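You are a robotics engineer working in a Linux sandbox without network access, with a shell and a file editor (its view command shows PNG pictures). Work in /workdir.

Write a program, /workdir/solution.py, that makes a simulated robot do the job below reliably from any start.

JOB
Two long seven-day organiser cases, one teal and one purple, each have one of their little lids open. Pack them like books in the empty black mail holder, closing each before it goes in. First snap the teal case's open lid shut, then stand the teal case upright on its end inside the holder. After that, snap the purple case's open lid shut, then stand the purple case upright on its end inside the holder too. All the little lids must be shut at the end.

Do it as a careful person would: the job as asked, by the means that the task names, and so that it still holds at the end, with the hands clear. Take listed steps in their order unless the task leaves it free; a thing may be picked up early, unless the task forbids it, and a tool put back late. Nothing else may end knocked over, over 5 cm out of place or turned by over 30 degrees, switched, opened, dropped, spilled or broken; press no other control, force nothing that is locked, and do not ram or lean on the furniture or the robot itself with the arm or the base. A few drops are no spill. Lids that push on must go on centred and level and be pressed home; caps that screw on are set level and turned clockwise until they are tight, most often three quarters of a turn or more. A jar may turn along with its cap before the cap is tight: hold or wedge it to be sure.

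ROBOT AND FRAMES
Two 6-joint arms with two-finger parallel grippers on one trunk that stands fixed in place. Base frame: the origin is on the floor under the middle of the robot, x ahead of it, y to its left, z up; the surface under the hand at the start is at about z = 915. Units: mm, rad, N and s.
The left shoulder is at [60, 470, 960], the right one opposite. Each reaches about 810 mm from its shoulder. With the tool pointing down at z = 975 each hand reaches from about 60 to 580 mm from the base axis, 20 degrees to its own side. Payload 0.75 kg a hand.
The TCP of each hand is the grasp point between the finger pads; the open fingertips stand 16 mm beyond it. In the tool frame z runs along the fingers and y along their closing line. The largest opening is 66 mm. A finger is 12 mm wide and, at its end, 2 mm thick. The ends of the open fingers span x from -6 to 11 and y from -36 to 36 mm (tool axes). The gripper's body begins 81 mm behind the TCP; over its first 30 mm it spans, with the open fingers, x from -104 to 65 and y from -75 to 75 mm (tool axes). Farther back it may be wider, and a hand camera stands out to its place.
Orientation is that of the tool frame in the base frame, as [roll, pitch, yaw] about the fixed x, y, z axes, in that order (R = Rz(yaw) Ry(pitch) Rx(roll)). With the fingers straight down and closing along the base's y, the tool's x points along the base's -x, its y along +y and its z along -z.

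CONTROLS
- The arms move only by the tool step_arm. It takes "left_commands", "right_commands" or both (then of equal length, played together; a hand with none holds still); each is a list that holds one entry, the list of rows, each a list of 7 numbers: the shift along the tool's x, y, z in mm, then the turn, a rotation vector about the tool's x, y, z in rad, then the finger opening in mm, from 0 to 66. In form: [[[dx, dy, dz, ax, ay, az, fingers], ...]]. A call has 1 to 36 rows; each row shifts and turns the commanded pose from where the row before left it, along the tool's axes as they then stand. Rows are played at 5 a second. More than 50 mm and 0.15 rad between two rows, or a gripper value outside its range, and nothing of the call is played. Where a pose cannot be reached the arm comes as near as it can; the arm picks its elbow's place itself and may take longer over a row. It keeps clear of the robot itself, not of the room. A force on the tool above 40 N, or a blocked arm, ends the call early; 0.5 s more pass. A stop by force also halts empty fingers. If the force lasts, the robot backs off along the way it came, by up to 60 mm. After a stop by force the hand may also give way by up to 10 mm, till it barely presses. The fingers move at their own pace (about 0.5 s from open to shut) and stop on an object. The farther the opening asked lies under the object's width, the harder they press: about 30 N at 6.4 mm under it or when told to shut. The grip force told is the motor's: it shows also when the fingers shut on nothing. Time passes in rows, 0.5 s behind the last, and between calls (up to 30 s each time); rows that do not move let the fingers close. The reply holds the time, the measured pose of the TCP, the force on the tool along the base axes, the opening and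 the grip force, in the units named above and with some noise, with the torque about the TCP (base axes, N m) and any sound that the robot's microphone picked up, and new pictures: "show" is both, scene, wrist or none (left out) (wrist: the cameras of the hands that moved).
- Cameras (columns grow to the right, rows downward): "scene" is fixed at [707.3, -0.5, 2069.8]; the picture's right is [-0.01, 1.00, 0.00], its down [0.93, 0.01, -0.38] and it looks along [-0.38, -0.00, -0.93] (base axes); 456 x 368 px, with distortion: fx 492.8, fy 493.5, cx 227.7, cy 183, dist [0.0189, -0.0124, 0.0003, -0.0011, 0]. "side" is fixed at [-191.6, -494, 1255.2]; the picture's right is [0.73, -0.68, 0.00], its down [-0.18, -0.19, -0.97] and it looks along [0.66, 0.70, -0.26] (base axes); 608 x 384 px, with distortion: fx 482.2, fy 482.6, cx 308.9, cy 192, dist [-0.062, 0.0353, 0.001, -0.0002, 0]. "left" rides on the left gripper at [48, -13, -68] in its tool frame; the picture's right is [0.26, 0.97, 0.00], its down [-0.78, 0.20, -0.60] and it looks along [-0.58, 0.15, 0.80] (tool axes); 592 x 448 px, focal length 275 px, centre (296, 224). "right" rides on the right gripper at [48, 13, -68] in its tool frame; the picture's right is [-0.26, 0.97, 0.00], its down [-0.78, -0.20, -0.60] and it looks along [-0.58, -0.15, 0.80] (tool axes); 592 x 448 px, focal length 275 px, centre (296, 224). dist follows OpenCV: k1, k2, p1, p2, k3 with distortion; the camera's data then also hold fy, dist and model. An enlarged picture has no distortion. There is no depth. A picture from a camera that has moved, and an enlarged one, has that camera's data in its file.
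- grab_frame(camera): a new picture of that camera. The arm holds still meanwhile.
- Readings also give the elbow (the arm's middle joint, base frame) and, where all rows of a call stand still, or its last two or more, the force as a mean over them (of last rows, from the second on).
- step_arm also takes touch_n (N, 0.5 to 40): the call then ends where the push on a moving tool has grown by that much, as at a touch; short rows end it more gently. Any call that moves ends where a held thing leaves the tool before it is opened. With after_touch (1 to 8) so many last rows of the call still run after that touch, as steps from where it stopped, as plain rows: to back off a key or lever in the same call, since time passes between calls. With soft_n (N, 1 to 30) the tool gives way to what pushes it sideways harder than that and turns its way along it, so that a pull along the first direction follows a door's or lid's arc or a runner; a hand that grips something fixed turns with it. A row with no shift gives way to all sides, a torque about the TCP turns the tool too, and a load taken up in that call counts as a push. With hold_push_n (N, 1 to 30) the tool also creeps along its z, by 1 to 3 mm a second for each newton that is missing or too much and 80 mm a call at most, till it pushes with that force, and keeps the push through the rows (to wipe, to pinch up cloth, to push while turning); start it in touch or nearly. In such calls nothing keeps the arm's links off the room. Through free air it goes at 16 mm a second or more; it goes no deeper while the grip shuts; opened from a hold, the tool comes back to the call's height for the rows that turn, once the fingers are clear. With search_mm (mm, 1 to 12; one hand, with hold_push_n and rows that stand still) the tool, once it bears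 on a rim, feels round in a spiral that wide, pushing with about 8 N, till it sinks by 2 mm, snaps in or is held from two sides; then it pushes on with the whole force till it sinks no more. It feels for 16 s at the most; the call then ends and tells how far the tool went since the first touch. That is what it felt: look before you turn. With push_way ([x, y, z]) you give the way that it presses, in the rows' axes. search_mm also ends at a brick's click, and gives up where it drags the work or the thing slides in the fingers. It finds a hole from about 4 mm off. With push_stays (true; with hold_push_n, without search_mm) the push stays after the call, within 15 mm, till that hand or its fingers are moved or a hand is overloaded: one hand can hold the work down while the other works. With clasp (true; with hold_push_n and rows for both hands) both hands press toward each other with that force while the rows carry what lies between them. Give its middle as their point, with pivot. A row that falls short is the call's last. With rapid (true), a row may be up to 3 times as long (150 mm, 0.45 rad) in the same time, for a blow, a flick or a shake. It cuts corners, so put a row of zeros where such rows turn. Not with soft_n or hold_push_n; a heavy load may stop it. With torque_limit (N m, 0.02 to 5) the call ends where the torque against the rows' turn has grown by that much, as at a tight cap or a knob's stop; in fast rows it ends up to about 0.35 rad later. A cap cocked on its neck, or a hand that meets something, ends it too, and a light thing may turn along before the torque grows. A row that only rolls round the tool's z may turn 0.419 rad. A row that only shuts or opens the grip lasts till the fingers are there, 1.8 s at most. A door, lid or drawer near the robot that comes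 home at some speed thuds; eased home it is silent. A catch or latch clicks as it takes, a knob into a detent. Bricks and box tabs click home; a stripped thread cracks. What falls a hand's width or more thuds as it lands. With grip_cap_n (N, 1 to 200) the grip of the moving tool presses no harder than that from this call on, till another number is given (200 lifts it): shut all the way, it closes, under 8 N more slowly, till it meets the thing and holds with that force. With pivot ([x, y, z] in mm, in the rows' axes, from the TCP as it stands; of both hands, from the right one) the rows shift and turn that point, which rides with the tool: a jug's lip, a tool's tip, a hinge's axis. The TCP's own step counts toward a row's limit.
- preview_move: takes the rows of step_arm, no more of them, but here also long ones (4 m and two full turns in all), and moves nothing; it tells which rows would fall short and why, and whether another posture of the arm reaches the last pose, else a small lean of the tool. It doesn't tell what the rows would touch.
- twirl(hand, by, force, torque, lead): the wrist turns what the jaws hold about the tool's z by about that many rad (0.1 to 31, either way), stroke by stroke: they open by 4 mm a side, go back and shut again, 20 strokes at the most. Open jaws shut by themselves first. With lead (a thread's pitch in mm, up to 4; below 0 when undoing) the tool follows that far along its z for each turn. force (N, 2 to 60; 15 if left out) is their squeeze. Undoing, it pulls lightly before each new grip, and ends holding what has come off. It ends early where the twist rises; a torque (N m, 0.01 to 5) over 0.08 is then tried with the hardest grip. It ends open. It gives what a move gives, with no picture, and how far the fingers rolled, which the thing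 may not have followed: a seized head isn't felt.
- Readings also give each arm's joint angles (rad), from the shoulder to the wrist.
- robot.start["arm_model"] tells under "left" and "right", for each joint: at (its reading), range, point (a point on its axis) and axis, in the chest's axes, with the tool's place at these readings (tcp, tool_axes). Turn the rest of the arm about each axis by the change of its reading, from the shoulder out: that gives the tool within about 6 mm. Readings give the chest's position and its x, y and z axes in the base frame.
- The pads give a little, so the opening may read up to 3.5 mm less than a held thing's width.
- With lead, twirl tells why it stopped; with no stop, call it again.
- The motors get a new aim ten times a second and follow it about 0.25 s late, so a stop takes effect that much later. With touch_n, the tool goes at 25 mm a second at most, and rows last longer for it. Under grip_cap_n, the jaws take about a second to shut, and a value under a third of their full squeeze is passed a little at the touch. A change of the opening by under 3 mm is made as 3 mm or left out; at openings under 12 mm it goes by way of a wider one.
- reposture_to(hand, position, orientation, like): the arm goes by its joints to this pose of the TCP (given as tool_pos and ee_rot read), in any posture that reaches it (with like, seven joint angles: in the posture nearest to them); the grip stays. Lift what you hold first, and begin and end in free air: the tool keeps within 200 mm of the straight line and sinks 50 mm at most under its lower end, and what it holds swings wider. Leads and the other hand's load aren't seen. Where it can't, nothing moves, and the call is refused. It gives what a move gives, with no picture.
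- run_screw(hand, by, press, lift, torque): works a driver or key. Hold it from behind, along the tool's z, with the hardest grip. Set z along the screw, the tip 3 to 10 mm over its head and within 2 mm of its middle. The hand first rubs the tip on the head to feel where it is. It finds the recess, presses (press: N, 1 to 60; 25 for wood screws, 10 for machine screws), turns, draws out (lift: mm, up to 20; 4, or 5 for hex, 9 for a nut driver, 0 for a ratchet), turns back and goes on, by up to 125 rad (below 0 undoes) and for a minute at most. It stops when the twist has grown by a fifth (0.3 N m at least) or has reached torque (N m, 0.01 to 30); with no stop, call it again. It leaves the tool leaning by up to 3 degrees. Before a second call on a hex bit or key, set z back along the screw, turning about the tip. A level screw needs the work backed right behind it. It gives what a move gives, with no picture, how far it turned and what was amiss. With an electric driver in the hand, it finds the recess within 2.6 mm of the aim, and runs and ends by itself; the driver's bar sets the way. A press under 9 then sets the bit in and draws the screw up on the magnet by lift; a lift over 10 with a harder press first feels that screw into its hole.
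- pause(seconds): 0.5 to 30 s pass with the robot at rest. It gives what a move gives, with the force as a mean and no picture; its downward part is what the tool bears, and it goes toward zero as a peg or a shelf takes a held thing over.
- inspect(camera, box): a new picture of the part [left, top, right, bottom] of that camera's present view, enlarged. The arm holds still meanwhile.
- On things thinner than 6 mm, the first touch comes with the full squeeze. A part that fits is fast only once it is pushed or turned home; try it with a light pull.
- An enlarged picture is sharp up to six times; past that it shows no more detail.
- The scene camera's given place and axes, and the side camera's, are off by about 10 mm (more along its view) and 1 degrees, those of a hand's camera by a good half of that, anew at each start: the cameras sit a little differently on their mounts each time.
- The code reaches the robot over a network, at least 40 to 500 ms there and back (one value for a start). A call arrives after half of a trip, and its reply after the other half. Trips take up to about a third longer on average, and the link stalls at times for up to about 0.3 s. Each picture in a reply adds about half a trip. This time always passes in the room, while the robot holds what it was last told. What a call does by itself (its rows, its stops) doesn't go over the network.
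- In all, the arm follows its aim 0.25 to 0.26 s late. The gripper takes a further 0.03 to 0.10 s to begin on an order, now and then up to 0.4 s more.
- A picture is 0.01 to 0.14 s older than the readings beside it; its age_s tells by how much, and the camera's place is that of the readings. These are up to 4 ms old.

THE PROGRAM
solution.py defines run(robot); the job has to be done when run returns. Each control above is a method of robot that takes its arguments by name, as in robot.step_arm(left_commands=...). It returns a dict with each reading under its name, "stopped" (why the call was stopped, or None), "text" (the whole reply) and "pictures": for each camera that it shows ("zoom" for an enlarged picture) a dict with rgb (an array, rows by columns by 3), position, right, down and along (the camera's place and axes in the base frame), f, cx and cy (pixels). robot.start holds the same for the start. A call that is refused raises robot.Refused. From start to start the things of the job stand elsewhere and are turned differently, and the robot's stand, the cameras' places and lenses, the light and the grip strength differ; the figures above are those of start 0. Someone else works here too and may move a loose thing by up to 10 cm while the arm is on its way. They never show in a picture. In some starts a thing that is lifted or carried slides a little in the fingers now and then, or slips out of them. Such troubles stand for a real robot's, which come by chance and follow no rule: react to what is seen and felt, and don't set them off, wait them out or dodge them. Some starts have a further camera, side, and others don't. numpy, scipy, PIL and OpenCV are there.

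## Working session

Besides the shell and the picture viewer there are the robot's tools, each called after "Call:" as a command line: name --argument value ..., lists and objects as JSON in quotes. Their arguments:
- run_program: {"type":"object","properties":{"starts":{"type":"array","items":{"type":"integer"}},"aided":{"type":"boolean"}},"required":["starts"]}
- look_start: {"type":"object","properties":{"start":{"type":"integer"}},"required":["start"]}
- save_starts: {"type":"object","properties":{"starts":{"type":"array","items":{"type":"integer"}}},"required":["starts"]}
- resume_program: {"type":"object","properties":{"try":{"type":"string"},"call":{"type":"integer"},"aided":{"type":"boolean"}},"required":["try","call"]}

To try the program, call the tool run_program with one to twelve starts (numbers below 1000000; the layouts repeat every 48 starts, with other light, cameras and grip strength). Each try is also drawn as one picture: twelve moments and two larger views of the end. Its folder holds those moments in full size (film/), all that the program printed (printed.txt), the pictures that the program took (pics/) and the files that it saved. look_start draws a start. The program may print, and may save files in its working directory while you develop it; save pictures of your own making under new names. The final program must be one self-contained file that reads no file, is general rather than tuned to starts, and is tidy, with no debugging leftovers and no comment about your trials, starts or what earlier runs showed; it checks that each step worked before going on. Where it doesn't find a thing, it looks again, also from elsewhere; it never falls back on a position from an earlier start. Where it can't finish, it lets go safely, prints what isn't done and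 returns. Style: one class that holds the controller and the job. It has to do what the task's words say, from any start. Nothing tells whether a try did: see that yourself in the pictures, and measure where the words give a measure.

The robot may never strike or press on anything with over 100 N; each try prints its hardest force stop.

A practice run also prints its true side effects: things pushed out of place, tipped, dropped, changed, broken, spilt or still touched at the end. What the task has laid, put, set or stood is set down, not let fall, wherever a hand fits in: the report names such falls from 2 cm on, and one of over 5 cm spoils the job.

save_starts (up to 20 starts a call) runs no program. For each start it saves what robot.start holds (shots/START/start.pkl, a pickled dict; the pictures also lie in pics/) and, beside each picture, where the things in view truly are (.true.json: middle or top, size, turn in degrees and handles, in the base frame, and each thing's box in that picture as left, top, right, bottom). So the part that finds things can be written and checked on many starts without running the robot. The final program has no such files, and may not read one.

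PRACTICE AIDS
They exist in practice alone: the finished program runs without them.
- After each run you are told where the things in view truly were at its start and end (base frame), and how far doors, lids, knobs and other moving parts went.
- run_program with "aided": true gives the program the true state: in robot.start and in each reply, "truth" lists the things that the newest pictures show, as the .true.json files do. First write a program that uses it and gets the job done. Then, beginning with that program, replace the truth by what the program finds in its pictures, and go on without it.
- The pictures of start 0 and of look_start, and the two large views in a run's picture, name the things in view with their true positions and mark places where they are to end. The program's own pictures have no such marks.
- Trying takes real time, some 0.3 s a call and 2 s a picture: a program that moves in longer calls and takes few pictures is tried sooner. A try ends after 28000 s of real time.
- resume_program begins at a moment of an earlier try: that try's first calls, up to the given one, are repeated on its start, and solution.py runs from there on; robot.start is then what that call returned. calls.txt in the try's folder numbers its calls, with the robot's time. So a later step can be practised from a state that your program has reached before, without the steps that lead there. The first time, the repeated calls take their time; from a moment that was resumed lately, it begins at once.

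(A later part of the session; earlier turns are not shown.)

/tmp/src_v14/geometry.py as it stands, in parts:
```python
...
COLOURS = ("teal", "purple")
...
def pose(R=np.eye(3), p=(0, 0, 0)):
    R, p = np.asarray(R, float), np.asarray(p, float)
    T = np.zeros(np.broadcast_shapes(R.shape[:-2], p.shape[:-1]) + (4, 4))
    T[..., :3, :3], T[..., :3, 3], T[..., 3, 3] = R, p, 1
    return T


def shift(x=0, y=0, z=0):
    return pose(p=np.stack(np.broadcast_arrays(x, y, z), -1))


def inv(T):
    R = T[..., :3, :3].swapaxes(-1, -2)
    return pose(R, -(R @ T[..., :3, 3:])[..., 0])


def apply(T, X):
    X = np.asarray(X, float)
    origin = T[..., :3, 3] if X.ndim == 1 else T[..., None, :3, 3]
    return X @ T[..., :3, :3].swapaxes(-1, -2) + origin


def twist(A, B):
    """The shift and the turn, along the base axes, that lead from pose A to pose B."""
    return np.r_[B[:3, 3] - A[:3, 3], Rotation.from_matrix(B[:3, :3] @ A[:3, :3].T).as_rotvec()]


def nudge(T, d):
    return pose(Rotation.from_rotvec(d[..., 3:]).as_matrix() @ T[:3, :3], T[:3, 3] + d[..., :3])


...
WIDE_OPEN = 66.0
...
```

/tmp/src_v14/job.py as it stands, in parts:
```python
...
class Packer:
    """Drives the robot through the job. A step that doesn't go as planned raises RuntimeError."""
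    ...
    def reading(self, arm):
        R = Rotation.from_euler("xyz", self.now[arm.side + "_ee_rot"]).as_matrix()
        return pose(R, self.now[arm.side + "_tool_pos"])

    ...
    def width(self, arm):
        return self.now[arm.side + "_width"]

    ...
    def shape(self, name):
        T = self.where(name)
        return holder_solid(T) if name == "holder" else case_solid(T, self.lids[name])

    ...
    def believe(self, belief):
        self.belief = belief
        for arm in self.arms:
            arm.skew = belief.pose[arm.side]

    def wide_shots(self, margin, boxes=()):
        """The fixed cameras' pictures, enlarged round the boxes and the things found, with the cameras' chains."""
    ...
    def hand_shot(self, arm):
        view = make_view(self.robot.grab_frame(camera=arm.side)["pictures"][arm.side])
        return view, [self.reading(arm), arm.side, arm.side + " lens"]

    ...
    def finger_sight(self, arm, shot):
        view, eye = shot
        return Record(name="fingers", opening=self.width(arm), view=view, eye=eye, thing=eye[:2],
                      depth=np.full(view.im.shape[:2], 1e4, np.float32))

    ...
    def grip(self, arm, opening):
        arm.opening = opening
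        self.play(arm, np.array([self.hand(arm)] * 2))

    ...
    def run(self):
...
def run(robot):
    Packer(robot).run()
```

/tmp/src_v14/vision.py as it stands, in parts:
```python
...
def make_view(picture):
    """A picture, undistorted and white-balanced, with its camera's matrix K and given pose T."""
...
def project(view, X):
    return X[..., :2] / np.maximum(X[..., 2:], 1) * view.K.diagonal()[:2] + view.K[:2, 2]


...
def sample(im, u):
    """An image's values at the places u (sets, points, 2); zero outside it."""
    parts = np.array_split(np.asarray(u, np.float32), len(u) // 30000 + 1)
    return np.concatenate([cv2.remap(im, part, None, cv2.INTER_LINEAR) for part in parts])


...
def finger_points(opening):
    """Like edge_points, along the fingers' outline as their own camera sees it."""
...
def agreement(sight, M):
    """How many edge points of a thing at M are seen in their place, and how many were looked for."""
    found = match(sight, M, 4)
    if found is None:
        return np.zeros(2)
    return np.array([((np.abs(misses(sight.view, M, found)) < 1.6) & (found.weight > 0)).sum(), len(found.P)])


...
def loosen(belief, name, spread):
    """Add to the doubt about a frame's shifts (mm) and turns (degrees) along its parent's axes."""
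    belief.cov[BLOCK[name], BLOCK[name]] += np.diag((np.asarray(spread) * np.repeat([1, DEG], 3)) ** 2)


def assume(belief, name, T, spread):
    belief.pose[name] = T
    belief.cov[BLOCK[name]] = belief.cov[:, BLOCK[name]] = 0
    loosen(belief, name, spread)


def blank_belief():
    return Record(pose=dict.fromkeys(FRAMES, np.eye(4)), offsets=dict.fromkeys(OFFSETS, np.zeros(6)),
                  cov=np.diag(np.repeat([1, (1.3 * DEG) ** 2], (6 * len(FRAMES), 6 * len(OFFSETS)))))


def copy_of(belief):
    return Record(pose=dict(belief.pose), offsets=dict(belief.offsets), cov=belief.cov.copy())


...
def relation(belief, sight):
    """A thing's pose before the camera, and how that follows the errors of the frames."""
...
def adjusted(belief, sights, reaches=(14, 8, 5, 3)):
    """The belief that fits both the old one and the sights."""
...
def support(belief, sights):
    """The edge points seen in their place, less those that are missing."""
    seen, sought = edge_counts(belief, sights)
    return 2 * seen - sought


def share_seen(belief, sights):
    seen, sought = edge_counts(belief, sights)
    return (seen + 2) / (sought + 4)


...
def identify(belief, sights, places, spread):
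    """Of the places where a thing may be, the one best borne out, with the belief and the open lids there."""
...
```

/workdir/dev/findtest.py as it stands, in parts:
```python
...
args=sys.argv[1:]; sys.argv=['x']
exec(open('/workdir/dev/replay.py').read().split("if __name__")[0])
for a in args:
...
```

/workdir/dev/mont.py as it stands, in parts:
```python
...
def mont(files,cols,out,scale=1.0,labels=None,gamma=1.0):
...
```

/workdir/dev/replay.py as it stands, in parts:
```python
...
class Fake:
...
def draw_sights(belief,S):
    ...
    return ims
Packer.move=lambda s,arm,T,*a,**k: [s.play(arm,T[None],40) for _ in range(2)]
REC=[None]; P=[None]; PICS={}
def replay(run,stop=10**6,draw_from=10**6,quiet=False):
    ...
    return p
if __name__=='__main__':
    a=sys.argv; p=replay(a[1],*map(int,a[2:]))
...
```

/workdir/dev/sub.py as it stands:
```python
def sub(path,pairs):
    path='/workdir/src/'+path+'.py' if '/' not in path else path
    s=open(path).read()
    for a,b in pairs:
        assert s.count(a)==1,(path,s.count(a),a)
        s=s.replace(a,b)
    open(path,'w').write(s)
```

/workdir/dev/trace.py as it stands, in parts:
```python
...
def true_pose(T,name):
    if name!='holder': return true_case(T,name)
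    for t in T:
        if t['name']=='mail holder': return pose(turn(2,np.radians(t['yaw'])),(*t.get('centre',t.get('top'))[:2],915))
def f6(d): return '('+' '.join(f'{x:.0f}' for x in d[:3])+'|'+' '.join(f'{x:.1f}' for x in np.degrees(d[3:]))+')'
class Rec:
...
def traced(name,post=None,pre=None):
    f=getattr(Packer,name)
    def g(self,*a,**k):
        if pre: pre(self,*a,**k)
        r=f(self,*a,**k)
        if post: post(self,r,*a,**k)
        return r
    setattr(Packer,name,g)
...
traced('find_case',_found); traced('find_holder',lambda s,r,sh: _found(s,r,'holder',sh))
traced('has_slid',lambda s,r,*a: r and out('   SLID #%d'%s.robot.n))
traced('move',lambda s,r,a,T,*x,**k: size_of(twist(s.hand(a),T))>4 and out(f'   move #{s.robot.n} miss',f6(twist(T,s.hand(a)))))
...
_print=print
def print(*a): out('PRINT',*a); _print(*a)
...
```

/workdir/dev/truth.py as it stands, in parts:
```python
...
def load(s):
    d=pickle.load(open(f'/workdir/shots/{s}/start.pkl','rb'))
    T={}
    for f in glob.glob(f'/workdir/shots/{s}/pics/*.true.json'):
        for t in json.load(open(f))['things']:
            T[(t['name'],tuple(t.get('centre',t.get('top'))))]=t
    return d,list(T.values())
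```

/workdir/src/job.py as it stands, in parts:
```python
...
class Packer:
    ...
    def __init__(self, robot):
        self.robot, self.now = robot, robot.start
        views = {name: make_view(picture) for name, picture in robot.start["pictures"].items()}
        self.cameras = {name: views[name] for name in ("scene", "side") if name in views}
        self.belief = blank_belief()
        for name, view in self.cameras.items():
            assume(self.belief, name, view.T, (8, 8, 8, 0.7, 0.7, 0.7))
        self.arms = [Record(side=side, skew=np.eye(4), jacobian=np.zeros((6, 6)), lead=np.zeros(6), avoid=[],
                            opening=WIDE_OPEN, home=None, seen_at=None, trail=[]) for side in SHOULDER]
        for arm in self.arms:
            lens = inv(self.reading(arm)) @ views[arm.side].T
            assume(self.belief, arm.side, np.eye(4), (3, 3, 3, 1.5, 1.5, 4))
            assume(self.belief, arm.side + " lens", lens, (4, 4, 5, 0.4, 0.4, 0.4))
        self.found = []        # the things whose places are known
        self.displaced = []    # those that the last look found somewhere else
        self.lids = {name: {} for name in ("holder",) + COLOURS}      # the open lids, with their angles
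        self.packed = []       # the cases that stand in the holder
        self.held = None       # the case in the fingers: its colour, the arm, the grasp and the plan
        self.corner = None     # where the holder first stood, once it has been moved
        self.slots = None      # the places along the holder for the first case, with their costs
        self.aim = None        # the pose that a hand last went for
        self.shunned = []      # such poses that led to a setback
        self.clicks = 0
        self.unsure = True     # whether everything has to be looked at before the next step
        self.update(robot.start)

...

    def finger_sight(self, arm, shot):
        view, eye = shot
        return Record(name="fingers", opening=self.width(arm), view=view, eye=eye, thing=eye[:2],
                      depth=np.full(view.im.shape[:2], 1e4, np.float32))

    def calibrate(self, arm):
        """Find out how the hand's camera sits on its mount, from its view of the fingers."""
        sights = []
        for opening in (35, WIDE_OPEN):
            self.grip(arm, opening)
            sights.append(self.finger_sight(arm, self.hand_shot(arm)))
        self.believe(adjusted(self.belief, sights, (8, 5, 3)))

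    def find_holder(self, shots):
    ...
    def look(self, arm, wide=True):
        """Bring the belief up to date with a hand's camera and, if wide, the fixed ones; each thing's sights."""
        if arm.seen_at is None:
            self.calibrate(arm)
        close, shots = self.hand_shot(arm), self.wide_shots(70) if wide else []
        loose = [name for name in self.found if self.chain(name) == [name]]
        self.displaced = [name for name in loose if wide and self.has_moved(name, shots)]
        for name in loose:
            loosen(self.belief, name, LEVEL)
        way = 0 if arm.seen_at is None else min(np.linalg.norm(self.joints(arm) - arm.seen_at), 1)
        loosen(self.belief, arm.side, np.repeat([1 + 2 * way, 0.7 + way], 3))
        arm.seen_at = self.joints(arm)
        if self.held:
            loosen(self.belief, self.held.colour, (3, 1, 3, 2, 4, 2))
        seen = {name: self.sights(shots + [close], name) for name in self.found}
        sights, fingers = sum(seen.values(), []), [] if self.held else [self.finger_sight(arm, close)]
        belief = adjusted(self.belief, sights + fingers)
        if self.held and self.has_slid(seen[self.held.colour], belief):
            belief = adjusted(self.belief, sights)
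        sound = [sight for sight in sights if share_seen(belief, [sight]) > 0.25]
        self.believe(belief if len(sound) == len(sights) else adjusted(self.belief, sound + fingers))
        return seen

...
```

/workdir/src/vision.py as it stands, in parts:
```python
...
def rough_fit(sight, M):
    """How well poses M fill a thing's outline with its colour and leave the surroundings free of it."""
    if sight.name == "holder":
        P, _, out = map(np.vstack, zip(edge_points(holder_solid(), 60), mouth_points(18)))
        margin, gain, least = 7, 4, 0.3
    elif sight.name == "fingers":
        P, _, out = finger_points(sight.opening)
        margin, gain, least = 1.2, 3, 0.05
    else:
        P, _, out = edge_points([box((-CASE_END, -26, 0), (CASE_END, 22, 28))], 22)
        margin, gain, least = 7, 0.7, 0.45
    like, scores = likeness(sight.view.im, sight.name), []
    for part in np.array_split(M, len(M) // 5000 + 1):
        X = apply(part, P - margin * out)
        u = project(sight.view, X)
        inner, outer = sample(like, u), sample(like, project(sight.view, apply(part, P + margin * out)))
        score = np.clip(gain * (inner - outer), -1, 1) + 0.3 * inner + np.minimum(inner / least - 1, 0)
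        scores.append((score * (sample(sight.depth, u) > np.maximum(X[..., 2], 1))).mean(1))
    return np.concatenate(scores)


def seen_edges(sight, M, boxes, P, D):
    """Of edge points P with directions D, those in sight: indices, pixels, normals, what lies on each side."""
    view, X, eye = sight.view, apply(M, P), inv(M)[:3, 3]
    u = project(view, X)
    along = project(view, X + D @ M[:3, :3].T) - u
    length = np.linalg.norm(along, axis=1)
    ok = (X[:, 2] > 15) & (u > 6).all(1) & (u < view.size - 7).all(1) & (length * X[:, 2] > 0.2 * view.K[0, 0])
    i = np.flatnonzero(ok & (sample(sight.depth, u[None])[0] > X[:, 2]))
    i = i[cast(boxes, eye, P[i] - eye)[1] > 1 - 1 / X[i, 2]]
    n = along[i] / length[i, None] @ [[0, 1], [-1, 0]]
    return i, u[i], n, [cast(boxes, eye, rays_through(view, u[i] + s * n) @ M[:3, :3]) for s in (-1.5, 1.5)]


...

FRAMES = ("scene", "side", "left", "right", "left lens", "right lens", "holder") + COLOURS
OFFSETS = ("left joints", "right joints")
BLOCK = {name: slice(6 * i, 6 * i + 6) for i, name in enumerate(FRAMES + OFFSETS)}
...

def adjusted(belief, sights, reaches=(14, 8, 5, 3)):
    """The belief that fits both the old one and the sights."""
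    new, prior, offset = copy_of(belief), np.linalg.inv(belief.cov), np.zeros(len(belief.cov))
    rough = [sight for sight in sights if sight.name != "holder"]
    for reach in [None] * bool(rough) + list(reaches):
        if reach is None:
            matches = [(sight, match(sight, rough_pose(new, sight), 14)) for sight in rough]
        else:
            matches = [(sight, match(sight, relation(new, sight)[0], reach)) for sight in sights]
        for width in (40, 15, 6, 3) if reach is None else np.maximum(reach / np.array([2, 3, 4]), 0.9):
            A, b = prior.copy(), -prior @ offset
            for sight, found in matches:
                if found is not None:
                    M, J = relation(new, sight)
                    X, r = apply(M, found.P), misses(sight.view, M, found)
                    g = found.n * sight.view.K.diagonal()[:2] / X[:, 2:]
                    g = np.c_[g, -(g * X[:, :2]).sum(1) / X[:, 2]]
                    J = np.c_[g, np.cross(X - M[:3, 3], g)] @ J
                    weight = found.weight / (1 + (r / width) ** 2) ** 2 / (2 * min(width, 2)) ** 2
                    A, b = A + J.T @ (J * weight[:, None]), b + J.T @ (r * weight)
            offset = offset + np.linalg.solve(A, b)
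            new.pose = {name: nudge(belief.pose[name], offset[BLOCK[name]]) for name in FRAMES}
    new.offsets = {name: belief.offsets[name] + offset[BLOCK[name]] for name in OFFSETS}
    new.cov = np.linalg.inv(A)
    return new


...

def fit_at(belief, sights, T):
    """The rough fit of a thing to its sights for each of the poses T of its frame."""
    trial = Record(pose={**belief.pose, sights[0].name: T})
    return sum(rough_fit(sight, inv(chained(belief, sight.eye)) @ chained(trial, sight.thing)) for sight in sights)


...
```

View /tmp/a.png

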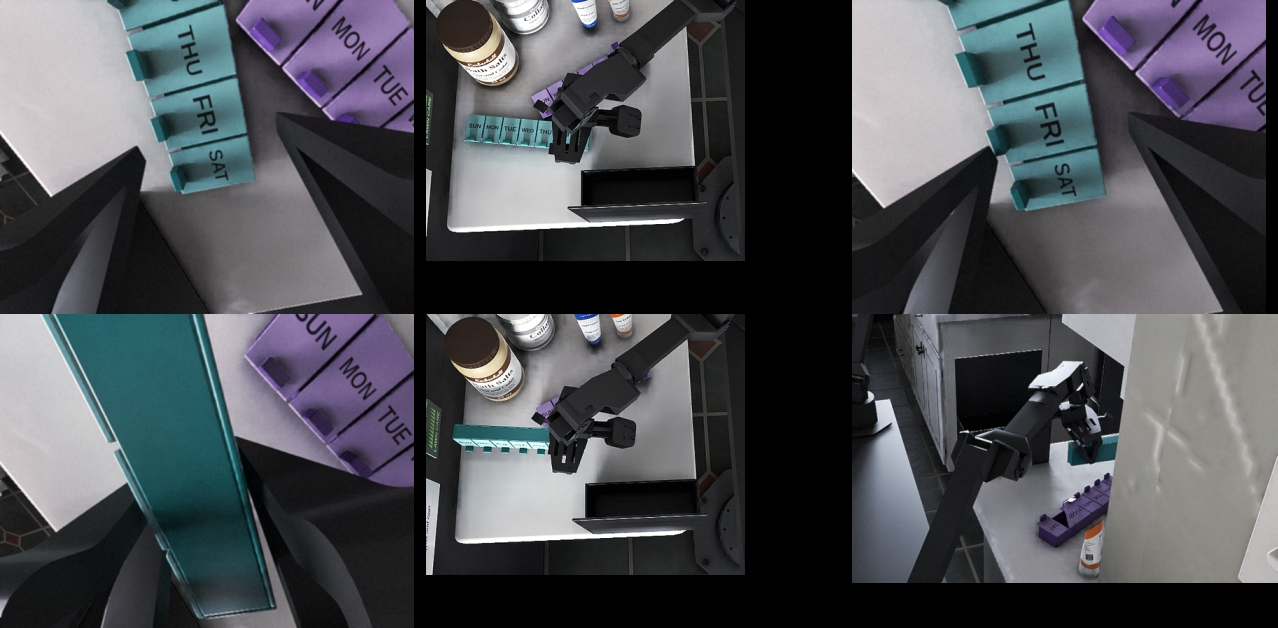

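```bash
cd /workdir; cat > dev/tp.py <<'E'
# tp.py RUN a b colour: true pose of a case (holder frame) per call, with the read TCP in the case's frame
import sys,os,pickle
os.environ['REPLAY']='1'
exec(''.join(open(f'/workdir/src/{f}.py').read() for f in('geometry','vision','planning','job'))+open('/workdir/dev/trace.py').read())
s,log=pickle.load(open(f'/workdir/runs/{sys.argv[1]}/log.pkl','rb')); H=true_pose(s['truth'],'holder')
for i in range(int(sys.argv[2])-1,int(sys.argv[3])):
    m,kw,r=log[i]
    if m!='step_arm': continue
    side='left' if 'left_commands' in kw else 'right'; K=true_pose(r.get('truth') or [],sys.argv[4]); T=pose(Rotation.from_euler('xyz',r[side+'_ee_rot']).as_matrix(),r[side+'_tool_pos'])
    rows=np.array(kw[side+'_commands'][0]); t=f"{i+1} n{len(rows)} sum{rows.sum(0)[:3].round()} tcp{apply(inv(H),T[:3,3]).round()} F{np.round(r[side+'_ft_force'])} w{r[side+'_width']}"
    if K is not None: A=inv(H)@K; t+=f" K{A[:3,3].round()} rpy{Rotation.from_matrix(A[:3,:3]).as_euler('xyz',degrees=True).round()} in case {apply(inv(K),T[:3,3]).round()}"
    _print(t,kw.get('hold_push_n',''),'STOP'*bool(r['stopped']),r.get('heard',''))
E
python dev/tp.py 014_start171 77 92 teal; sed -n '/^take teal #71/,/^PRINT/p' runs/014_start171/trace.txt | grep 'move #'
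```

```text
77 n5 sum[ 3.  6. -0.] tcp[ 134. -132.   54.] F[22. 21.  6.] w65.8 K[ 212. -135.    0.] rpy[ -1.  -0. 173.] in case [79.  7. 54.]   
79 n3 sum[-0. -0. 13.] tcp[ 135. -130.   52.] F[17. 19. 10.] w65.8 K[ 213. -135.    2.] rpy[  3.  -0. 173.] in case [78.  8. 50.]   
80 n3 sum[ 0.  2. 11.] tcp[ 137. -135.   54.] F[-22. -18.  -3.] w65.8 K[ 215. -137.    0.] rpy[ -1.   0. 173.] in case [78.  7. 53.]   
81 n3 sum[-5. -2.  7.] tcp[ 138. -132.   52.] F[-19. -15.   1.] w66.0 K[ 216. -137.    3.] rpy[  4.   0. 173.] in case [78.  8. 49.]   
82 n2 sum[-2.  2.  3.] tcp[ 137. -133.   52.] F[-7. -6.  7.] w66.0 K[ 216. -137.    2.] rpy[  3.   0. 173.] in case [78.  8. 50.]   
83 n2 sum[-2. -1.  3.] tcp[ 136. -132.   46.] F[6. 7. 6.] w65.8 K[ 216. -144.   11.] rpy[ 28.   0. 177.] in case [80.  9. 35.]   
84 n7 sum[ 3.  2. 31.] tcp[ 143. -135.   21.] F[10. 12. 19.] w65.1 K[ 222. -127.   30.] rpy[  89.    0. -180.] in case [79. -9. -7.]   
85 n2 sum[ 0. -1.  5.] tcp[ 145. -134.   20.] F[ 9. 11. 21.] w65.3 K[ 225. -127.   30.] rpy[ 89.   0. 180.] in case [80. -9. -8.]   
86 n2 sum[-1.  0.  4.] tcp[ 145. -134.   20.] F[-4. -2. 17.] w65.3 K[ 225. -127.   30.] rpy[ 89.   0. 180.] in case [80. -9. -8.]   
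87 n2 sum[-1.  1.  4.] tcp[ 146. -134.   20.] F[12. 14. 27.] w65.3 K[ 225. -127.   30.] rpy[ 89.   0. 180.] in case [ 79. -10.  -7.]   
88 n3 sum[-0. -0.  1.] tcp[ 146. -134.   20.] F[-17. -12.  13.] w65.8 K[ 225. -127.   30.] rpy[ 89.   0. 180.] in case [80. -9. -7.]   
89 n2 sum[-2.  1.  4.] tcp[ 145. -134.   20.] F[-16. -10.  15.] w66.0 K[ 225. -127.   30.] rpy[ 89.   0. 180.] in case [80. -9. -7.]   
90 n2 sum[ 0. -0. -0.] tcp[ 145. -133.   20.] F[-8. -2. 19.] w29.7 K[ 224. -141.   30.] rpy[  89.    0. -178.] in case [ 78. -10.  10.]   
91 n8 sum[ 12.   1. -49.] tcp[ 145. -140.   33.] F[-25. -22.  -8.] w27.6 K[ 221. -157.   41.] rpy[ 93.  -1. 175.] in case [77. -9. 10.]   
92 n9 sum[ 10.  -5. -56.] tcp[ 146. -134.   65.] F[14. 11. -1.] w27.6 K[ 223. -150.   76.] rpy[ 89.   2. 175.] in case [78. -9. 10.]   
   move #89 miss (1 1 4|0.2 -0.4 -0.0)
   move #92 miss (1 -1 -5|-0.1 0.4 -0.1)
```

```bash
cd /workdir; export OMP_NUM_THREADS=1 OPENBLAS_NUM_THREADS=1; cat > dev/lens.py <<'E'
# lens.py RUN stop: exact replay; prints the lens correction and finger agreement at each look
import sys
args=sys.argv[1:]; sys.argv=['x']
exec(open('/workdir/dev/replay.py').read().split("if __name__")[0].replace("Packer.move=","_m="))
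_fs=Packer.finger_sight; FS=[]
def fs(s,arm,shot): x=_fs(s,arm,shot); FS.append(x); return x
Packer.finger_sight=fs
_look=Packer.look; IM=[]
def look(s,arm,wide=True):
    FS.clear(); r=_look(s,arm,wide); L0=inv(pose(Rotation.from_euler('xyz',f.start0[arm.side+'_ee_rot']).as_matrix(),f.start0[arm.side+'_tool_pos']))@make_view(f.start0['pictures'][arm.side]).T
    if FS:
        _print(s.robot.n,arm.side,'lens',f6(twist(L0,s.belief.pose[arm.side+' lens'])),'skew',f6(twist(np.eye(4),arm.skew)),[agreement(x,relation(s.belief,x)[0]).astype(int).tolist() for x in FS],flush=True)
        IM.extend(draw_sights(s.belief,FS))
    return r
Packer.look=look
f=Fake(args[0],int(args[1])); f.start0=dict(f.start); r=Rec(f); REC[0]=r; p=P[0]=Packer(r)
try: p.run()
except End: pass
mont(IM[:3]+IM[-3:],3,'/tmp/a.png',0.7)
E
timeout 500 python -W ignore dev/lens.py 014_start171 80
```

```text
24 right lens (3 9 11|-0.2 -0.0 -0.3) skew (-2 -5 -7|-0.4 -1.3 0.5) [[24, 92], [40, 92], [41, 92]]
29 right lens (3 9 11|-0.2 -0.0 -0.3) skew (-2 -5 -5|-0.3 -1.6 0.4) [[2, 40]]
45 right lens (3 9 11|-0.3 -0.1 -0.3) skew (-1 -3 -4|-0.4 -1.9 0.8) [[41, 92]]
51 right lens (3 9 11|-0.3 -0.0 -0.3) skew (-1 -15 -8|0.8 1.7 0.6) [[23, 92]]
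56 right lens (3 9 11|-0.3 -0.0 -0.3) skew (-1 -16 -8|0.9 1.3 0.7) [[1, 40]]
60 right lens (3 9 11|-0.3 -0.0 -0.3) skew (-1 -16 -9|2.0 1.2 1.4) [[4, 40]]
71 right lens (3 9 11|-0.3 -0.0 -0.3) skew (-1 -15 -8|1.0 1.8 0.9) [[22, 92]]
76 right lens (3 9 11|-0.3 0.0 -0.3) skew (-1 -15 -8|1.1 2.2 1.2) [[17, 92]]
78 right lens (3 9 11|-0.3 0.0 -0.3) skew (-1 -16 -8|1.2 2.1 1.1) [[19, 92]]
```

View /tmp/a.png

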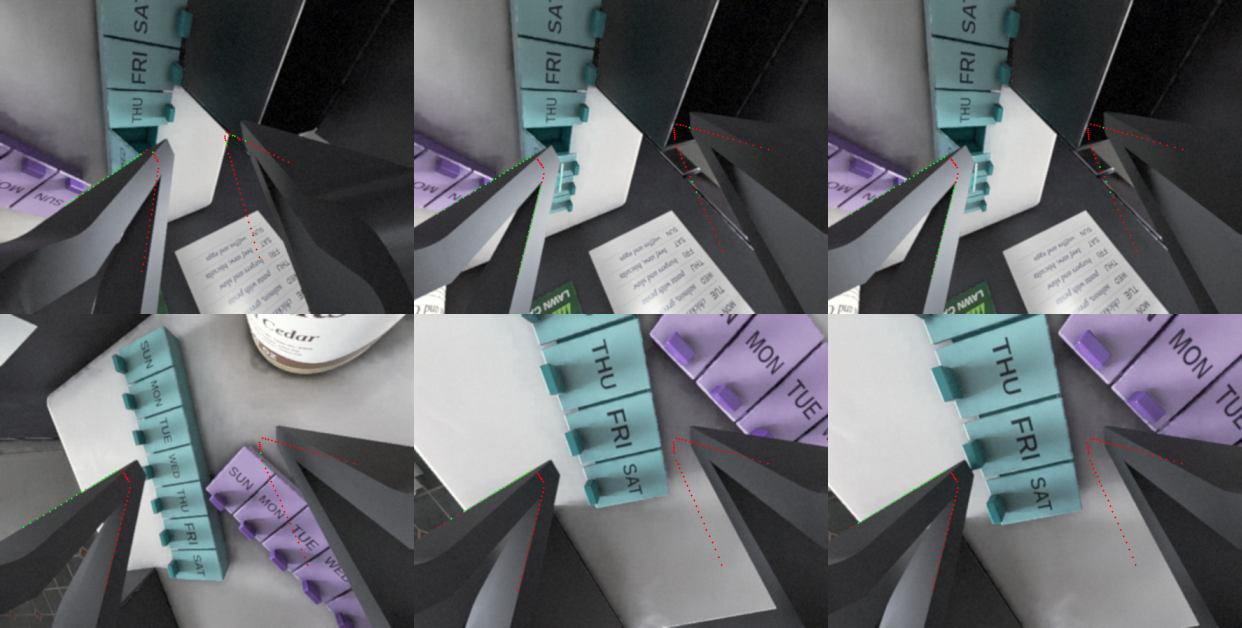

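```bash
cd /workdir; export OMP_NUM_THREADS=1 OPENBLAS_NUM_THREADS=1; cat > dev/lensdata.py <<'E'
# collects empty-hand pictures of all logged runs -> /tmp/lensdata.pkl
import glob,pickle,numpy as np
D={}
for f in sorted(glob.glob('/workdir/runs/01[24]_*/log.pkl')):
    s,log=pickle.load(open(f,'rb'))
    for side in('left','right'):
        now=s; L=[(0,s[side+'_width'],s['pictures'][side])]
        for i,(m,kw,r) in enumerate(log):
            if m=='step_arm': now=r
            elif m=='grab_frame' and kw['camera']==side and (now[side+'_grip_force']<5 or now[side+'_width']<10): L.append((i+1,now[side+'_width'],r['pictures'][side]))
        if len(L)>4: D[f.split('/')[3][2:]+side[0]]=(s[side+'_ee_rot'],s[side+'_tool_pos'],L[:12])
pickle.dump(D,open('/tmp/lensdata.pkl','wb')); print(len(D))
E
python dev/lensdata.py; cat > dev/lens2.py <<'E'
import sys,os,pickle
os.environ['REPLAY']='1'
exec(''.join(open(f'/workdir/src/{f}.py').read() for f in('geometry','vision','planning','job'))+open('/workdir/dev/trace.py').read())
D=pickle.load(open('/tmp/lensdata.pkl','rb'))
def setup(k):
    rot,pos,L=D[k]; L0=inv(pose(Rotation.from_euler('xyz',rot).as_matrix(),pos))@make_view(L[0][2]).T
    b=blank_belief(); b.cov=np.eye(len(b.cov))*1e-2; assume(b,'left lens',L0,(4,4,5,.4,.4,.4))
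    S=[Record(name='fingers',opening=w,view=make_view(p),eye=['left lens'],thing=[],depth=np.full(p['rgb'].shape[:2],1e4,np.float32)) for n,w,p in L]
    return b,L0,S
if __name__=='__main__':
  for k in list(D)[int(sys.argv[1])::2]:
    b,L0,S=setup(k); first=adjusted(b,S[1:3],(8,5,3)); wide=[s for s in S if s.opening>20]
    ref=max([adjusted(b,[s],(8,5,3)) for s in wide[:6]],key=lambda c: support(c,wide)); assume(b,'left lens',ref.pose['left lens'],(4,4,5,.4,.4,.4)); ref=adjusted(b,wide,(5,3))
    _print(k,f6(twist(L0,ref.pose['left lens'])),'first',twist(ref.pose['left lens'],first.pose['left lens'])[:3],' '.join('%d'%(100*share_seen(ref,[s])) for s in wide),'| %d'%(100*share_seen(first,S[1:3])),flush=True)
E
(python -W ignore dev/lens2.py 0 > /tmp/a.txt & python -W ignore dev/lens2.py 1 > /tmp/b.txt; wait); sort /tmp/a.txt /tmp/b.txt
```

```text
30
2_start100l (4 7 -3|-0.1 -0.1 -0.2) first [-0.3  0.1 -0. ] 63 85 76 78 80 | 82
2_start100r (4 -3 2|0.0 -0.3 0.1) first [-0.5 -0.1 -0.2] 95 94 80 80 82 25 87 90 96 95 50 | 88
2_start101l (-4 -3 6|-0.4 -0.4 -0.1) first [-0.2  0.8 -0.5] 85 79 81 81 81 64 70 63 96 97 70 | 81
2_start101r (-6 -7 4|-0.1 -0.5 0.4) first [-0.3 -0.3 -0.6] 50 73 66 65 61 95 96 77 | 70
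2_start103r (-4 1 -2|0.2 0.0 0.4) first [-1.2 -2.8  4.7] 90 76 64 63 76 93 88 16 71 73 | 57
2_start108l (4 -3 -7|0.2 -0.0 -0.7) first [-0.   0.5 -0. ] 70 91 94 94 94 97 97 89 96 92 | 94
2_start108r (-10 -1 -3|-0.4 0.1 0.1) first [0.  0.4 0.3] 58 82 66 66 71 71 54 77 81 | 74
2_start112l (0 1 -2|0.1 0.3 0.2) first [ 0.1 -0.3  0.2] 77 90 84 85 82 93 93 75 93 95 61 | 88
2_start112r (-3 6 3|-0.0 -0.4 0.3) first [-0.4 -0.5 -0.4] 53 67 55 55 68 | 61
2_start113l (-1 3 6|0.3 -0.9 -0.8) first [-0.6  0.3 -0.5] 62 91 95 96 96 75 83 83 89 90 65 | 94
2_start113r (7 -3 4|-0.3 0.0 0.3) first [-0.1 -0.   0. ] 51 90 94 94 97 87 | 94
2_start115l (1 -10 2|0.5 0.0 -0.6) first [ 0.1  0.4 -0.1] 79 77 95 95 93 75 68 79 95 95 81 | 90
2_start115r (-5 2 7|-0.3 -0.1 0.5) first [-0.  -0.3 -0.3] 53 93 87 87 97 96 97 43 | 92
2_start136l (-4 5 7|-0.3 0.2 -0.0) first [-0.  0.  0.] 77 80 88 88 88 53 59 68 76 81 69 | 87
2_start136r (-0 2 5|-0.4 -0.1 -0.3) first [-0.2  0.5  0.1] 66 73 83 83 75 86 88 86 | 80
2_start75r (-9 1 11|0.0 -0.4 0.4) first [ 1.4 -5.7 -0.6] 92 33 50 50 53 81 73 | 24
2_start99r (1 2 3|-0.0 -0.6 -1.3) first [-0.9  1.3  0.6] 86 29 67 70 65 80 83 87 88 73 69 | 44
4_start171r (1 1 7|-0.2 0.1 0.3) first [1.9 7.6 3.6] 84 29 39 39 53 91 92 82 85 | 35
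4_start49r (2 -7 1|0.5 -0.8 0.5) first [ 1.6 -1.4 -0.8] 57 20 48 47 50 85 93 80 | 14
4_start51r (-1 3 1|-0.7 -0.0 0.1) first [-0.1  0.5  0.2] 96 70 56 56 72 80 80 87 86 | 63
4_start55r (-0 -3 6|-0.0 -0.3 -0.0) first [-0.3  0.2 -0.1] 94 66 90 90 84 86 83 84 93 95 | 77
4_start56l (-2 5 4|-0.1 -0.0 -0.4) first [-0.1  0.6 -0.1] 78 92 79 79 77 33 33 72 77 84 | 87
4_start56r (-2 4 -4|-0.8 -0.5 0.4) first [0.4 0.  6. ] 52 58 61 60 59 70 83 40 | 37
4_start60l (-2 -2 -0|0.3 0.3 -0.6) first [ 2.   2.1 -2.7] 73 29 43 43 45 79 79 78 92 | 30
4_start60r (3 4 -4|-0.6 0.2 0.6) first [0.1 0.  0.6] 59 90 78 78 80 80 48 53 76 97 97 32 | 84
4_start64l (0 -7 1|0.2 0.1 -0.1) first [0.  0.2 0.1] 78 89 88 88 84 78 88 92 89 94 | 90
4_start64r (-0 2 3|-0.0 0.6 -0.2) first [0.3 0.2 0.3] 52 75 60 61 59 92 89 92 52 51 | 68
4_start81l (3 -1 -4|0.5 -0.1 -0.8) first [-0.1  0.1  0. ] 68 88 93 93 92 69 95 95 73 | 92
4_start81r (-1 -1 -2|0.3 -0.3 0.3) first [-2.9 -2.1 18.7] 54 7 19 20 33 53 53 51 | 19
4_start88l (-2 1 10|0.1 0.3 -0.0) first [-0.3 -0.3 -5.4] 79 41 39 39 42 67 60 71 89 90 | 28
```

```bash
cd /workdir; export OMP_NUM_THREADS=1 OPENBLAS_NUM_THREADS=1; cat > dev/lens3.py <<'E'
exec(open('/workdir/dev/lens2.py').read().split("if __name__")[0])
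def contrast(sight,M,mode):
    P,_,out=finger_points(sight.opening); Y=np.log(sight.view.im.max(2)+10)
    inner,outer=(sample(Y,project(sight.view,apply(M,P+s*0.6*out))) for s in(-1,1)); d=outer-inner
    if mode==0: return np.minimum(np.abs(d)/0.3,1).mean(1)
    if mode==1: return np.minimum(np.maximum(d/0.5,-d/0.8),1).mean(1)
    if mode==2: return np.sqrt(np.minimum(np.abs(d),1)).mean(1)
def search(L0,S,mode):
    best=np.zeros(6); sp=np.array([4,4,5,0,0,0]); rng=np.random.default_rng(0)
    for scale,n in ((1.3,6000),(0.3,1000),(0.1,300)):
        d=best+scale*rng.normal(size=(n,6)); M=inv(nudge(L0,d*sp))
        best=d[(sum(contrast(s,M,mode) for s in S)-0.01*(d[:,:3]**2).sum(1)).argmax()]
    return nudge(L0,best*sp)
for k in list(D)[int(sys.argv[1])::2]:
    b,L0,S=setup(k); wide=[s for s in S if s.opening>20]
    c=copy_of(b); assume(c,'left lens',search(L0,wide,1),(2,2,2,.4,.4,.4)); ref=adjusted(c,wide,(4,3)); t=k+f6(twist(L0,ref.pose['left lens'])).split('|')[0]
    for use in (S[1:3],S[:3]):
      for mode in range(3):
        T=search(L0,use,mode); t+=' %4.1f'%np.linalg.norm(twist(ref.pose['left lens'],T)[:3])
      t+=' |'
    c=copy_of(b); assume(c,'left lens',search(L0,S[:3],1),(1.5,1.5,2,.4,.4,.4)); c=adjusted(c,S[:3],(4,3))
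    _print(t,'%.1f'%np.linalg.norm(twist(ref.pose['left lens'],c.pose['left lens'])[:3]),'%d'%(100*max(share_seen(c,[s]) for s in S[:3])),'%d'%(100*share_seen(ref,wide)),flush=True)
E
(python -W ignore dev/lens3.py 0 > /tmp/a.txt & python -W ignore dev/lens3.py 1 > /tmp/b.txt; wait); sort /tmp/a.txt /tmp/b.txt
```

```text
2_start100l(4 7 -3  0.6  0.8  0.8 |  0.9  0.2  0.3 | 0.1 85 77
2_start100r(4 -3 2  0.4  0.4  0.4 |  0.4  0.4  0.5 | 0.2 95 81
2_start101l(-4 -3 6  1.4  1.4  0.9 |  1.1  0.9  0.8 | 0.7 85 80
2_start101r(-6 -7 4  2.7  2.7  1.5 |  2.8  1.0  0.9 | 0.8 76 74
2_start103r(-4 1 -2  1.5  1.0  0.9 |  1.4  0.9  0.9 | 0.3 90 72
2_start108l(4 -3 -7  0.8  1.2  0.9 |  1.0  0.9  0.9 | 0.4 94 93
2_start108r(-10 -1 -3  8.3  8.6  8.9 |  1.0  0.6  0.4 | 0.2 81 70
2_start112l(0 1 -2  1.4  1.6  1.2 |  0.9  0.9  1.0 | 0.2 90 86
2_start112r(-3 6 3  1.3  1.2  0.7 |  0.7  1.3  0.7 | 0.4 68 60
2_start113l(-2 3 6  1.3  1.3  1.2 |  1.4  1.3  1.3 | 0.7 95 86
2_start113r(7 -4 4  1.0  0.6  0.7 |  0.8  0.6  0.3 | 0.1 94 87
2_start115l(1 -10 2  5.7  0.9  6.3 |  6.2  6.4  6.0 | 0.3 95 86
2_start115r(-5 2 7  0.5  0.5  0.5 |  0.8  0.4  0.5 | 0.2 96 83
2_start136l(-3 5 7  1.3  0.4  0.4 |  1.2  0.4  0.6 | 0.1 88 76
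2_start136r(-0 2 5  0.6  0.6  0.4 |  0.6  0.6  1.2 | 0.4 83 81
2_start75r(-9 1 11  0.7  0.8 10.0 |  0.8  0.9  0.8 | 4.2 69 62
2_start99r(2 7 -3  5.2  5.2  7.0 |  1.0  1.0  0.6 | 0.5 90 73
4_start171r(1 1 7  0.6  0.5  0.6 |  0.6  0.5  0.4 | 0.1 84 67
4_start49r(2 -8 1  1.5  1.6  1.6 |  1.5  1.5  1.6 | 1.3 58 60
4_start51r(-1 3 1  0.5  0.7  0.6 |  0.5  0.6  0.7 | 0.4 96 77
4_start55r(-0 -3 6  1.0  0.9  0.5 |  1.0  0.9  0.7 | 0.2 94 88
4_start56l(-2 5 4  1.0  1.1  1.2 |  1.5  1.2  1.1 | 0.3 92 71
4_start56r(-2 4 -4  0.6  0.4  0.6 |  0.4  0.6  1.0 | 0.4 61 61
4_start60l(-2 -2 -0  1.7  0.8  0.8 |  1.2  1.3  0.8 | 0.8 71 63
4_start60r(3 4 -4  0.7  0.9  0.9 |  0.6  0.5  0.7 | 0.1 88 73
4_start64l(0 -7 1  1.7  1.0  0.7 |  0.2  0.3  0.5 | 0.1 89 88
4_start64r(-0 2 3  0.8  0.7  0.9 |  0.9  1.0  0.6 | 0.3 73 69
4_start81l(3 -1 -4  0.9  0.9  0.7 |  0.9  0.8  0.7 | 0.2 93 87
4_start81r(-4 0 4  0.9  0.8  1.2 |  0.9  1.0  0.8 | 1.4 52 50
4_start88l(-2 0 10  0.4  0.4  0.4 |  0.6  0.4  0.7 | 0.1 79 62
```

```bash
cd /workdir; export OMP_NUM_THREADS=1 OPENBLAS_NUM_THREADS=1; python - <<'E'
import sys; sys.path.insert(0,'dev')
from sub import sub
sub('vision',[('''    elif sight.name == "fingers":
        P, _, out = finger_points(sight.opening)
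        margin, gain, least = 1.2, 3, 0.05
''',''),
('''def seen_edges(''','''def finger_contrast(sight, M):
    """How well the fingers' outline, at poses M, follows steps of brightness in a picture."""
    (P, _, out), Y = finger_points(sight.opening), np.log(sight.view.im.max(2) + 10)
    inner, outer = (sample(Y, project(sight.view, apply(M, P + s * out))) for s in (-0.6, 0.6))
    return np.minimum(np.maximum((outer - inner) / 0.5, (inner - outer) / 0.8), 1).mean(1)


def seen_edges('''),
('''    if sight.name == "fingers":
        boxes, (P, D, out) = [], finger_points(sight.opening)
        count = len(P)
''','''    if sight.name in LENSES:
        boxes, (P, D, out) = [], finger_points(sight.opening)
        count, reach = len(P), min(reach, 4)
'''),
('''FRAMES = ("scene", "side", "left", "right", "left lens", "right lens", "holder") + COLOURS
''','''LENSES = ("left lens", "right lens")
FRAMES = ("scene", "side", "left", "right", "holder") + LENSES + COLOURS
'''),
('''def adjusted(belief, sights, reaches=(14, 8, 5, 3)):''','''def adjusted(belief, sights):'''),
('''    rough = [sight for sight in sights if sight.name != "holder"]
    for reach in [None] * bool(rough) + list(reaches):''','''    rough = [sight for sight in sights if sight.name in COLOURS]
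    for reach in [None] * bool(rough) + [14, 8, 5, 3]:'''),
('''def fit_at(''','''def lens_poses(given, sights):
    """The few distinct poses of a hand's lens, near the given one, that fit its sights of the fingers best."""
    rng = np.random.default_rng(0)
    T = shift(*rng.normal(0, 5.5, (3, 8000))) @ given
    scores = sum(finger_contrast(sight, inv(T)) for sight in sights)
    for _ in range(4):
        near = shift(*rng.normal(0, 1, (3, 300))) @ T[scores.argmax()]
        scores[np.linalg.norm(T[:, :3, 3] - near[:, :3, 3].mean(0), axis=1) < 4] = -np.inf
        yield near[sum(finger_contrast(sight, inv(near)) for sight in sights).argmax()]


def fit_at(''')])
sub('job',[('''    def finger_sight(self, arm, shot):
        view, eye = shot
        return Record(name="fingers", opening=self.width(arm), view=view, eye=eye, thing=eye[:2],
                      depth=np.full(view.im.shape[:2], 1e4, np.float32))

    def calibrate(self, arm):
        """Find out how the hand's camera sits on its mount, from its view of the fingers."""
        sights = []
        for opening in (35, WIDE_OPEN):
            self.grip(arm, opening)
            sights.append(self.finger_sight(arm, self.hand_shot(arm)))
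        self.believe(adjusted(self.belief, sights, (8, 5, 3)))
''','''    def finger_sight(self, arm, view):
        return Record(name=arm.side + " lens", lids={}, opening=self.width(arm), view=view, eye=[arm.side + " lens"],
                      thing=[], depth=np.full(view.im.shape[:2], 1e4, np.float32))

    def calibrate(self, arm, sight):
        """Find out how a hand's camera sits on its mount, from its first sights of the open fingers."""
        arm.fingers.append(sight)
        best = identify(self.belief, arm.fingers, lens_poses(arm.lens, arm.fingers), (1.5, 1.5, 2, 0.4, 0.4, 0.4))
        if arm.seen_at is None or best.score > support(self.belief, arm.fingers) + 20:
            loosen(best.belief, arm.side, (3, 3, 3, 0, 0, 0))
            self.believe(best.belief)
'''),
('''        if arm.seen_at is None:
            self.calibrate(arm)
        close, shots = self.hand_shot(arm), self.wide_shots(70) if wide else []
''','''        if arm.seen_at is None:
            self.grip(arm, WIDE_OPEN / 2)
            arm.fingers.append(self.finger_sight(arm, self.hand_shot(arm)[0]))
            self.grip(arm, WIDE_OPEN)
        close, shots = self.hand_shot(arm), self.wide_shots(70) if wide else []
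        fingers = [] if self.held else [self.finger_sight(arm, close[0])]
        if fingers and arm.opening and len(arm.fingers) < 7:
            self.calibrate(arm, *fingers)
'''),
('''        sights, fingers = sum(seen.values(), []), [] if self.held else [self.finger_sight(arm, close)]
''','''        sights = sum(seen.values(), [])
'''),
('''            lens = inv(self.reading(arm)) @ views[arm.side].T
            assume(self.belief, arm.side, np.eye(4), (3, 3, 3, 1.5, 1.5, 4))
            assume(self.belief, arm.side + " lens", lens, (4, 4, 5, 0.4, 0.4, 0.4))
''','''            arm.lens = inv(self.reading(arm)) @ views[arm.side].T
            arm.fingers = [self.finger_sight(arm, views[arm.side])]
            assume(self.belief, arm.side, np.eye(4), (3, 3, 3, 1.5, 1.5, 4))
            assume(self.belief, arm.side + " lens", arm.lens, (4, 4, 5, 0.4, 0.4, 0.4))
''')])
sub('/workdir/dev/lens2.py',[("name='fingers',","name='left lens',lids={},")])
sub('/workdir/dev/trace.py',[("traced('has_slid'","traced('calibrate',lambda s,r,a,x: out(f'   lens #{s.robot.n}',twist(a.lens,s.belief.pose[a.side+' lens'])[:3],[int(100*share_seen(s.belief,[f])) for f in a.fingers]))\ntraced('has_slid'")])
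E
cat > dev/lens3.py <<'E'
exec(open('/workdir/dev/lens2.py').read().split("if __name__")[0])
for k in list(D)[int(sys.argv[1])::2]:
    b,L0,S=setup(k); wide=[s for s in S if s.opening>20]; sp=(1.5,1.5,2,.4,.4,.4); t0=time.time()
    ref=identify(b,wide,lens_poses(L0,wide),sp); t=k+f6(twist(L0,ref.belief.pose['left lens'])).split('|')[0]+' %d%% %.0fs'%(100*ref.share,time.time()-t0)
    for use in (wide[1:3],wide[:3],wide[:2]+wide[3:5],wide[:6]):
        t+=' %4.1f'%np.linalg.norm(twist(ref.belief.pose['left lens'],identify(b,use,lens_poses(L0,use),sp).belief.pose['left lens'])[:3])
    _print(t,flush=True)
E
(python -W ignore dev/lens3.py 0 > /tmp/a.txt & python -W ignore dev/lens3.py 1 > /tmp/b.txt; wait); sort /tmp/a.txt /tmp/b.txt | paste - -
```

```text
2_start100l(4 7 -3 78% 2s  0.3  0.2  0.1  0.0	2_start100r(4 -3 2 81% 3s  0.5  0.3  0.2  0.2
2_start101l(-4 -3 5 80% 3s  0.8  0.6  0.4  0.3	2_start101r(-6 -7 4 74% 2s  0.6  0.8  0.3  0.1
2_start103r(-4 1 -2 72% 3s  0.3  0.2  0.2  0.1	2_start108l(4 -3 -7 93% 3s  0.4  0.3  0.2  0.1
2_start108r(-11 -1 -3 70% 3s  0.6  0.2  0.3  0.2	2_start112l(0 1 -2 86% 3s  0.4  0.1  0.1  0.1
2_start112r(-3 6 3 60% 2s  0.6  0.3  0.2  0.0	2_start113l(-2 3 6 86% 3s  0.8  0.6  0.5  0.2
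2_start113r(7 -4 4 87% 2s  0.1  0.1  0.0  0.0	2_start115l(1 -10 2 86% 3s  0.1  0.0  0.1  0.2
2_start115r(-5 2 7 83% 3s  0.3  0.3  0.1  0.0	2_start136l(-3 5 7 76% 4s  0.1  0.1  0.1  0.0
2_start136r(-0 2 5 81% 3s  0.4  0.3  0.2  0.1	2_start75r(-9 1 11 62% 2s  0.6  0.3  0.3  0.3
2_start99r(2 7 -3 73% 3s  1.0  0.6  0.5  0.3	4_start171r(1 1 7 67% 3s 11.9  0.1  0.1  0.1
4_start49r(2 -8 1 60% 2s  1.5  1.1  1.0  0.5	4_start51r(-1 3 2 77% 3s  0.7  0.4  0.2  0.1
4_start55r(-0 -3 6 88% 3s  0.3  0.2  0.1  0.1	4_start56l(-2 5 4 71% 3s  0.6  0.3  0.2  0.1
4_start56r(-2 4 -4 61% 2s  0.5  0.7  0.3  0.1	4_start60l(-2 -2 -0 63% 3s  0.7  0.8  0.8  0.1
4_start60r(3 4 -4 73% 3s  0.4  0.2  0.1  0.2	4_start64l(0 -7 1 88% 3s  0.5  0.4  0.3  0.1
4_start64r(-0 2 3 69% 3s  0.4  0.2  0.3  0.1	4_start81l(3 -1 -4 87% 3s  0.2  0.2  0.2  0.0
4_start81r(-4 0 4 50% 2s  9.0  0.6  0.4  0.1	4_start88l(-2 1 10 62% 3s  0.4  0.2  0.2  0.2
```

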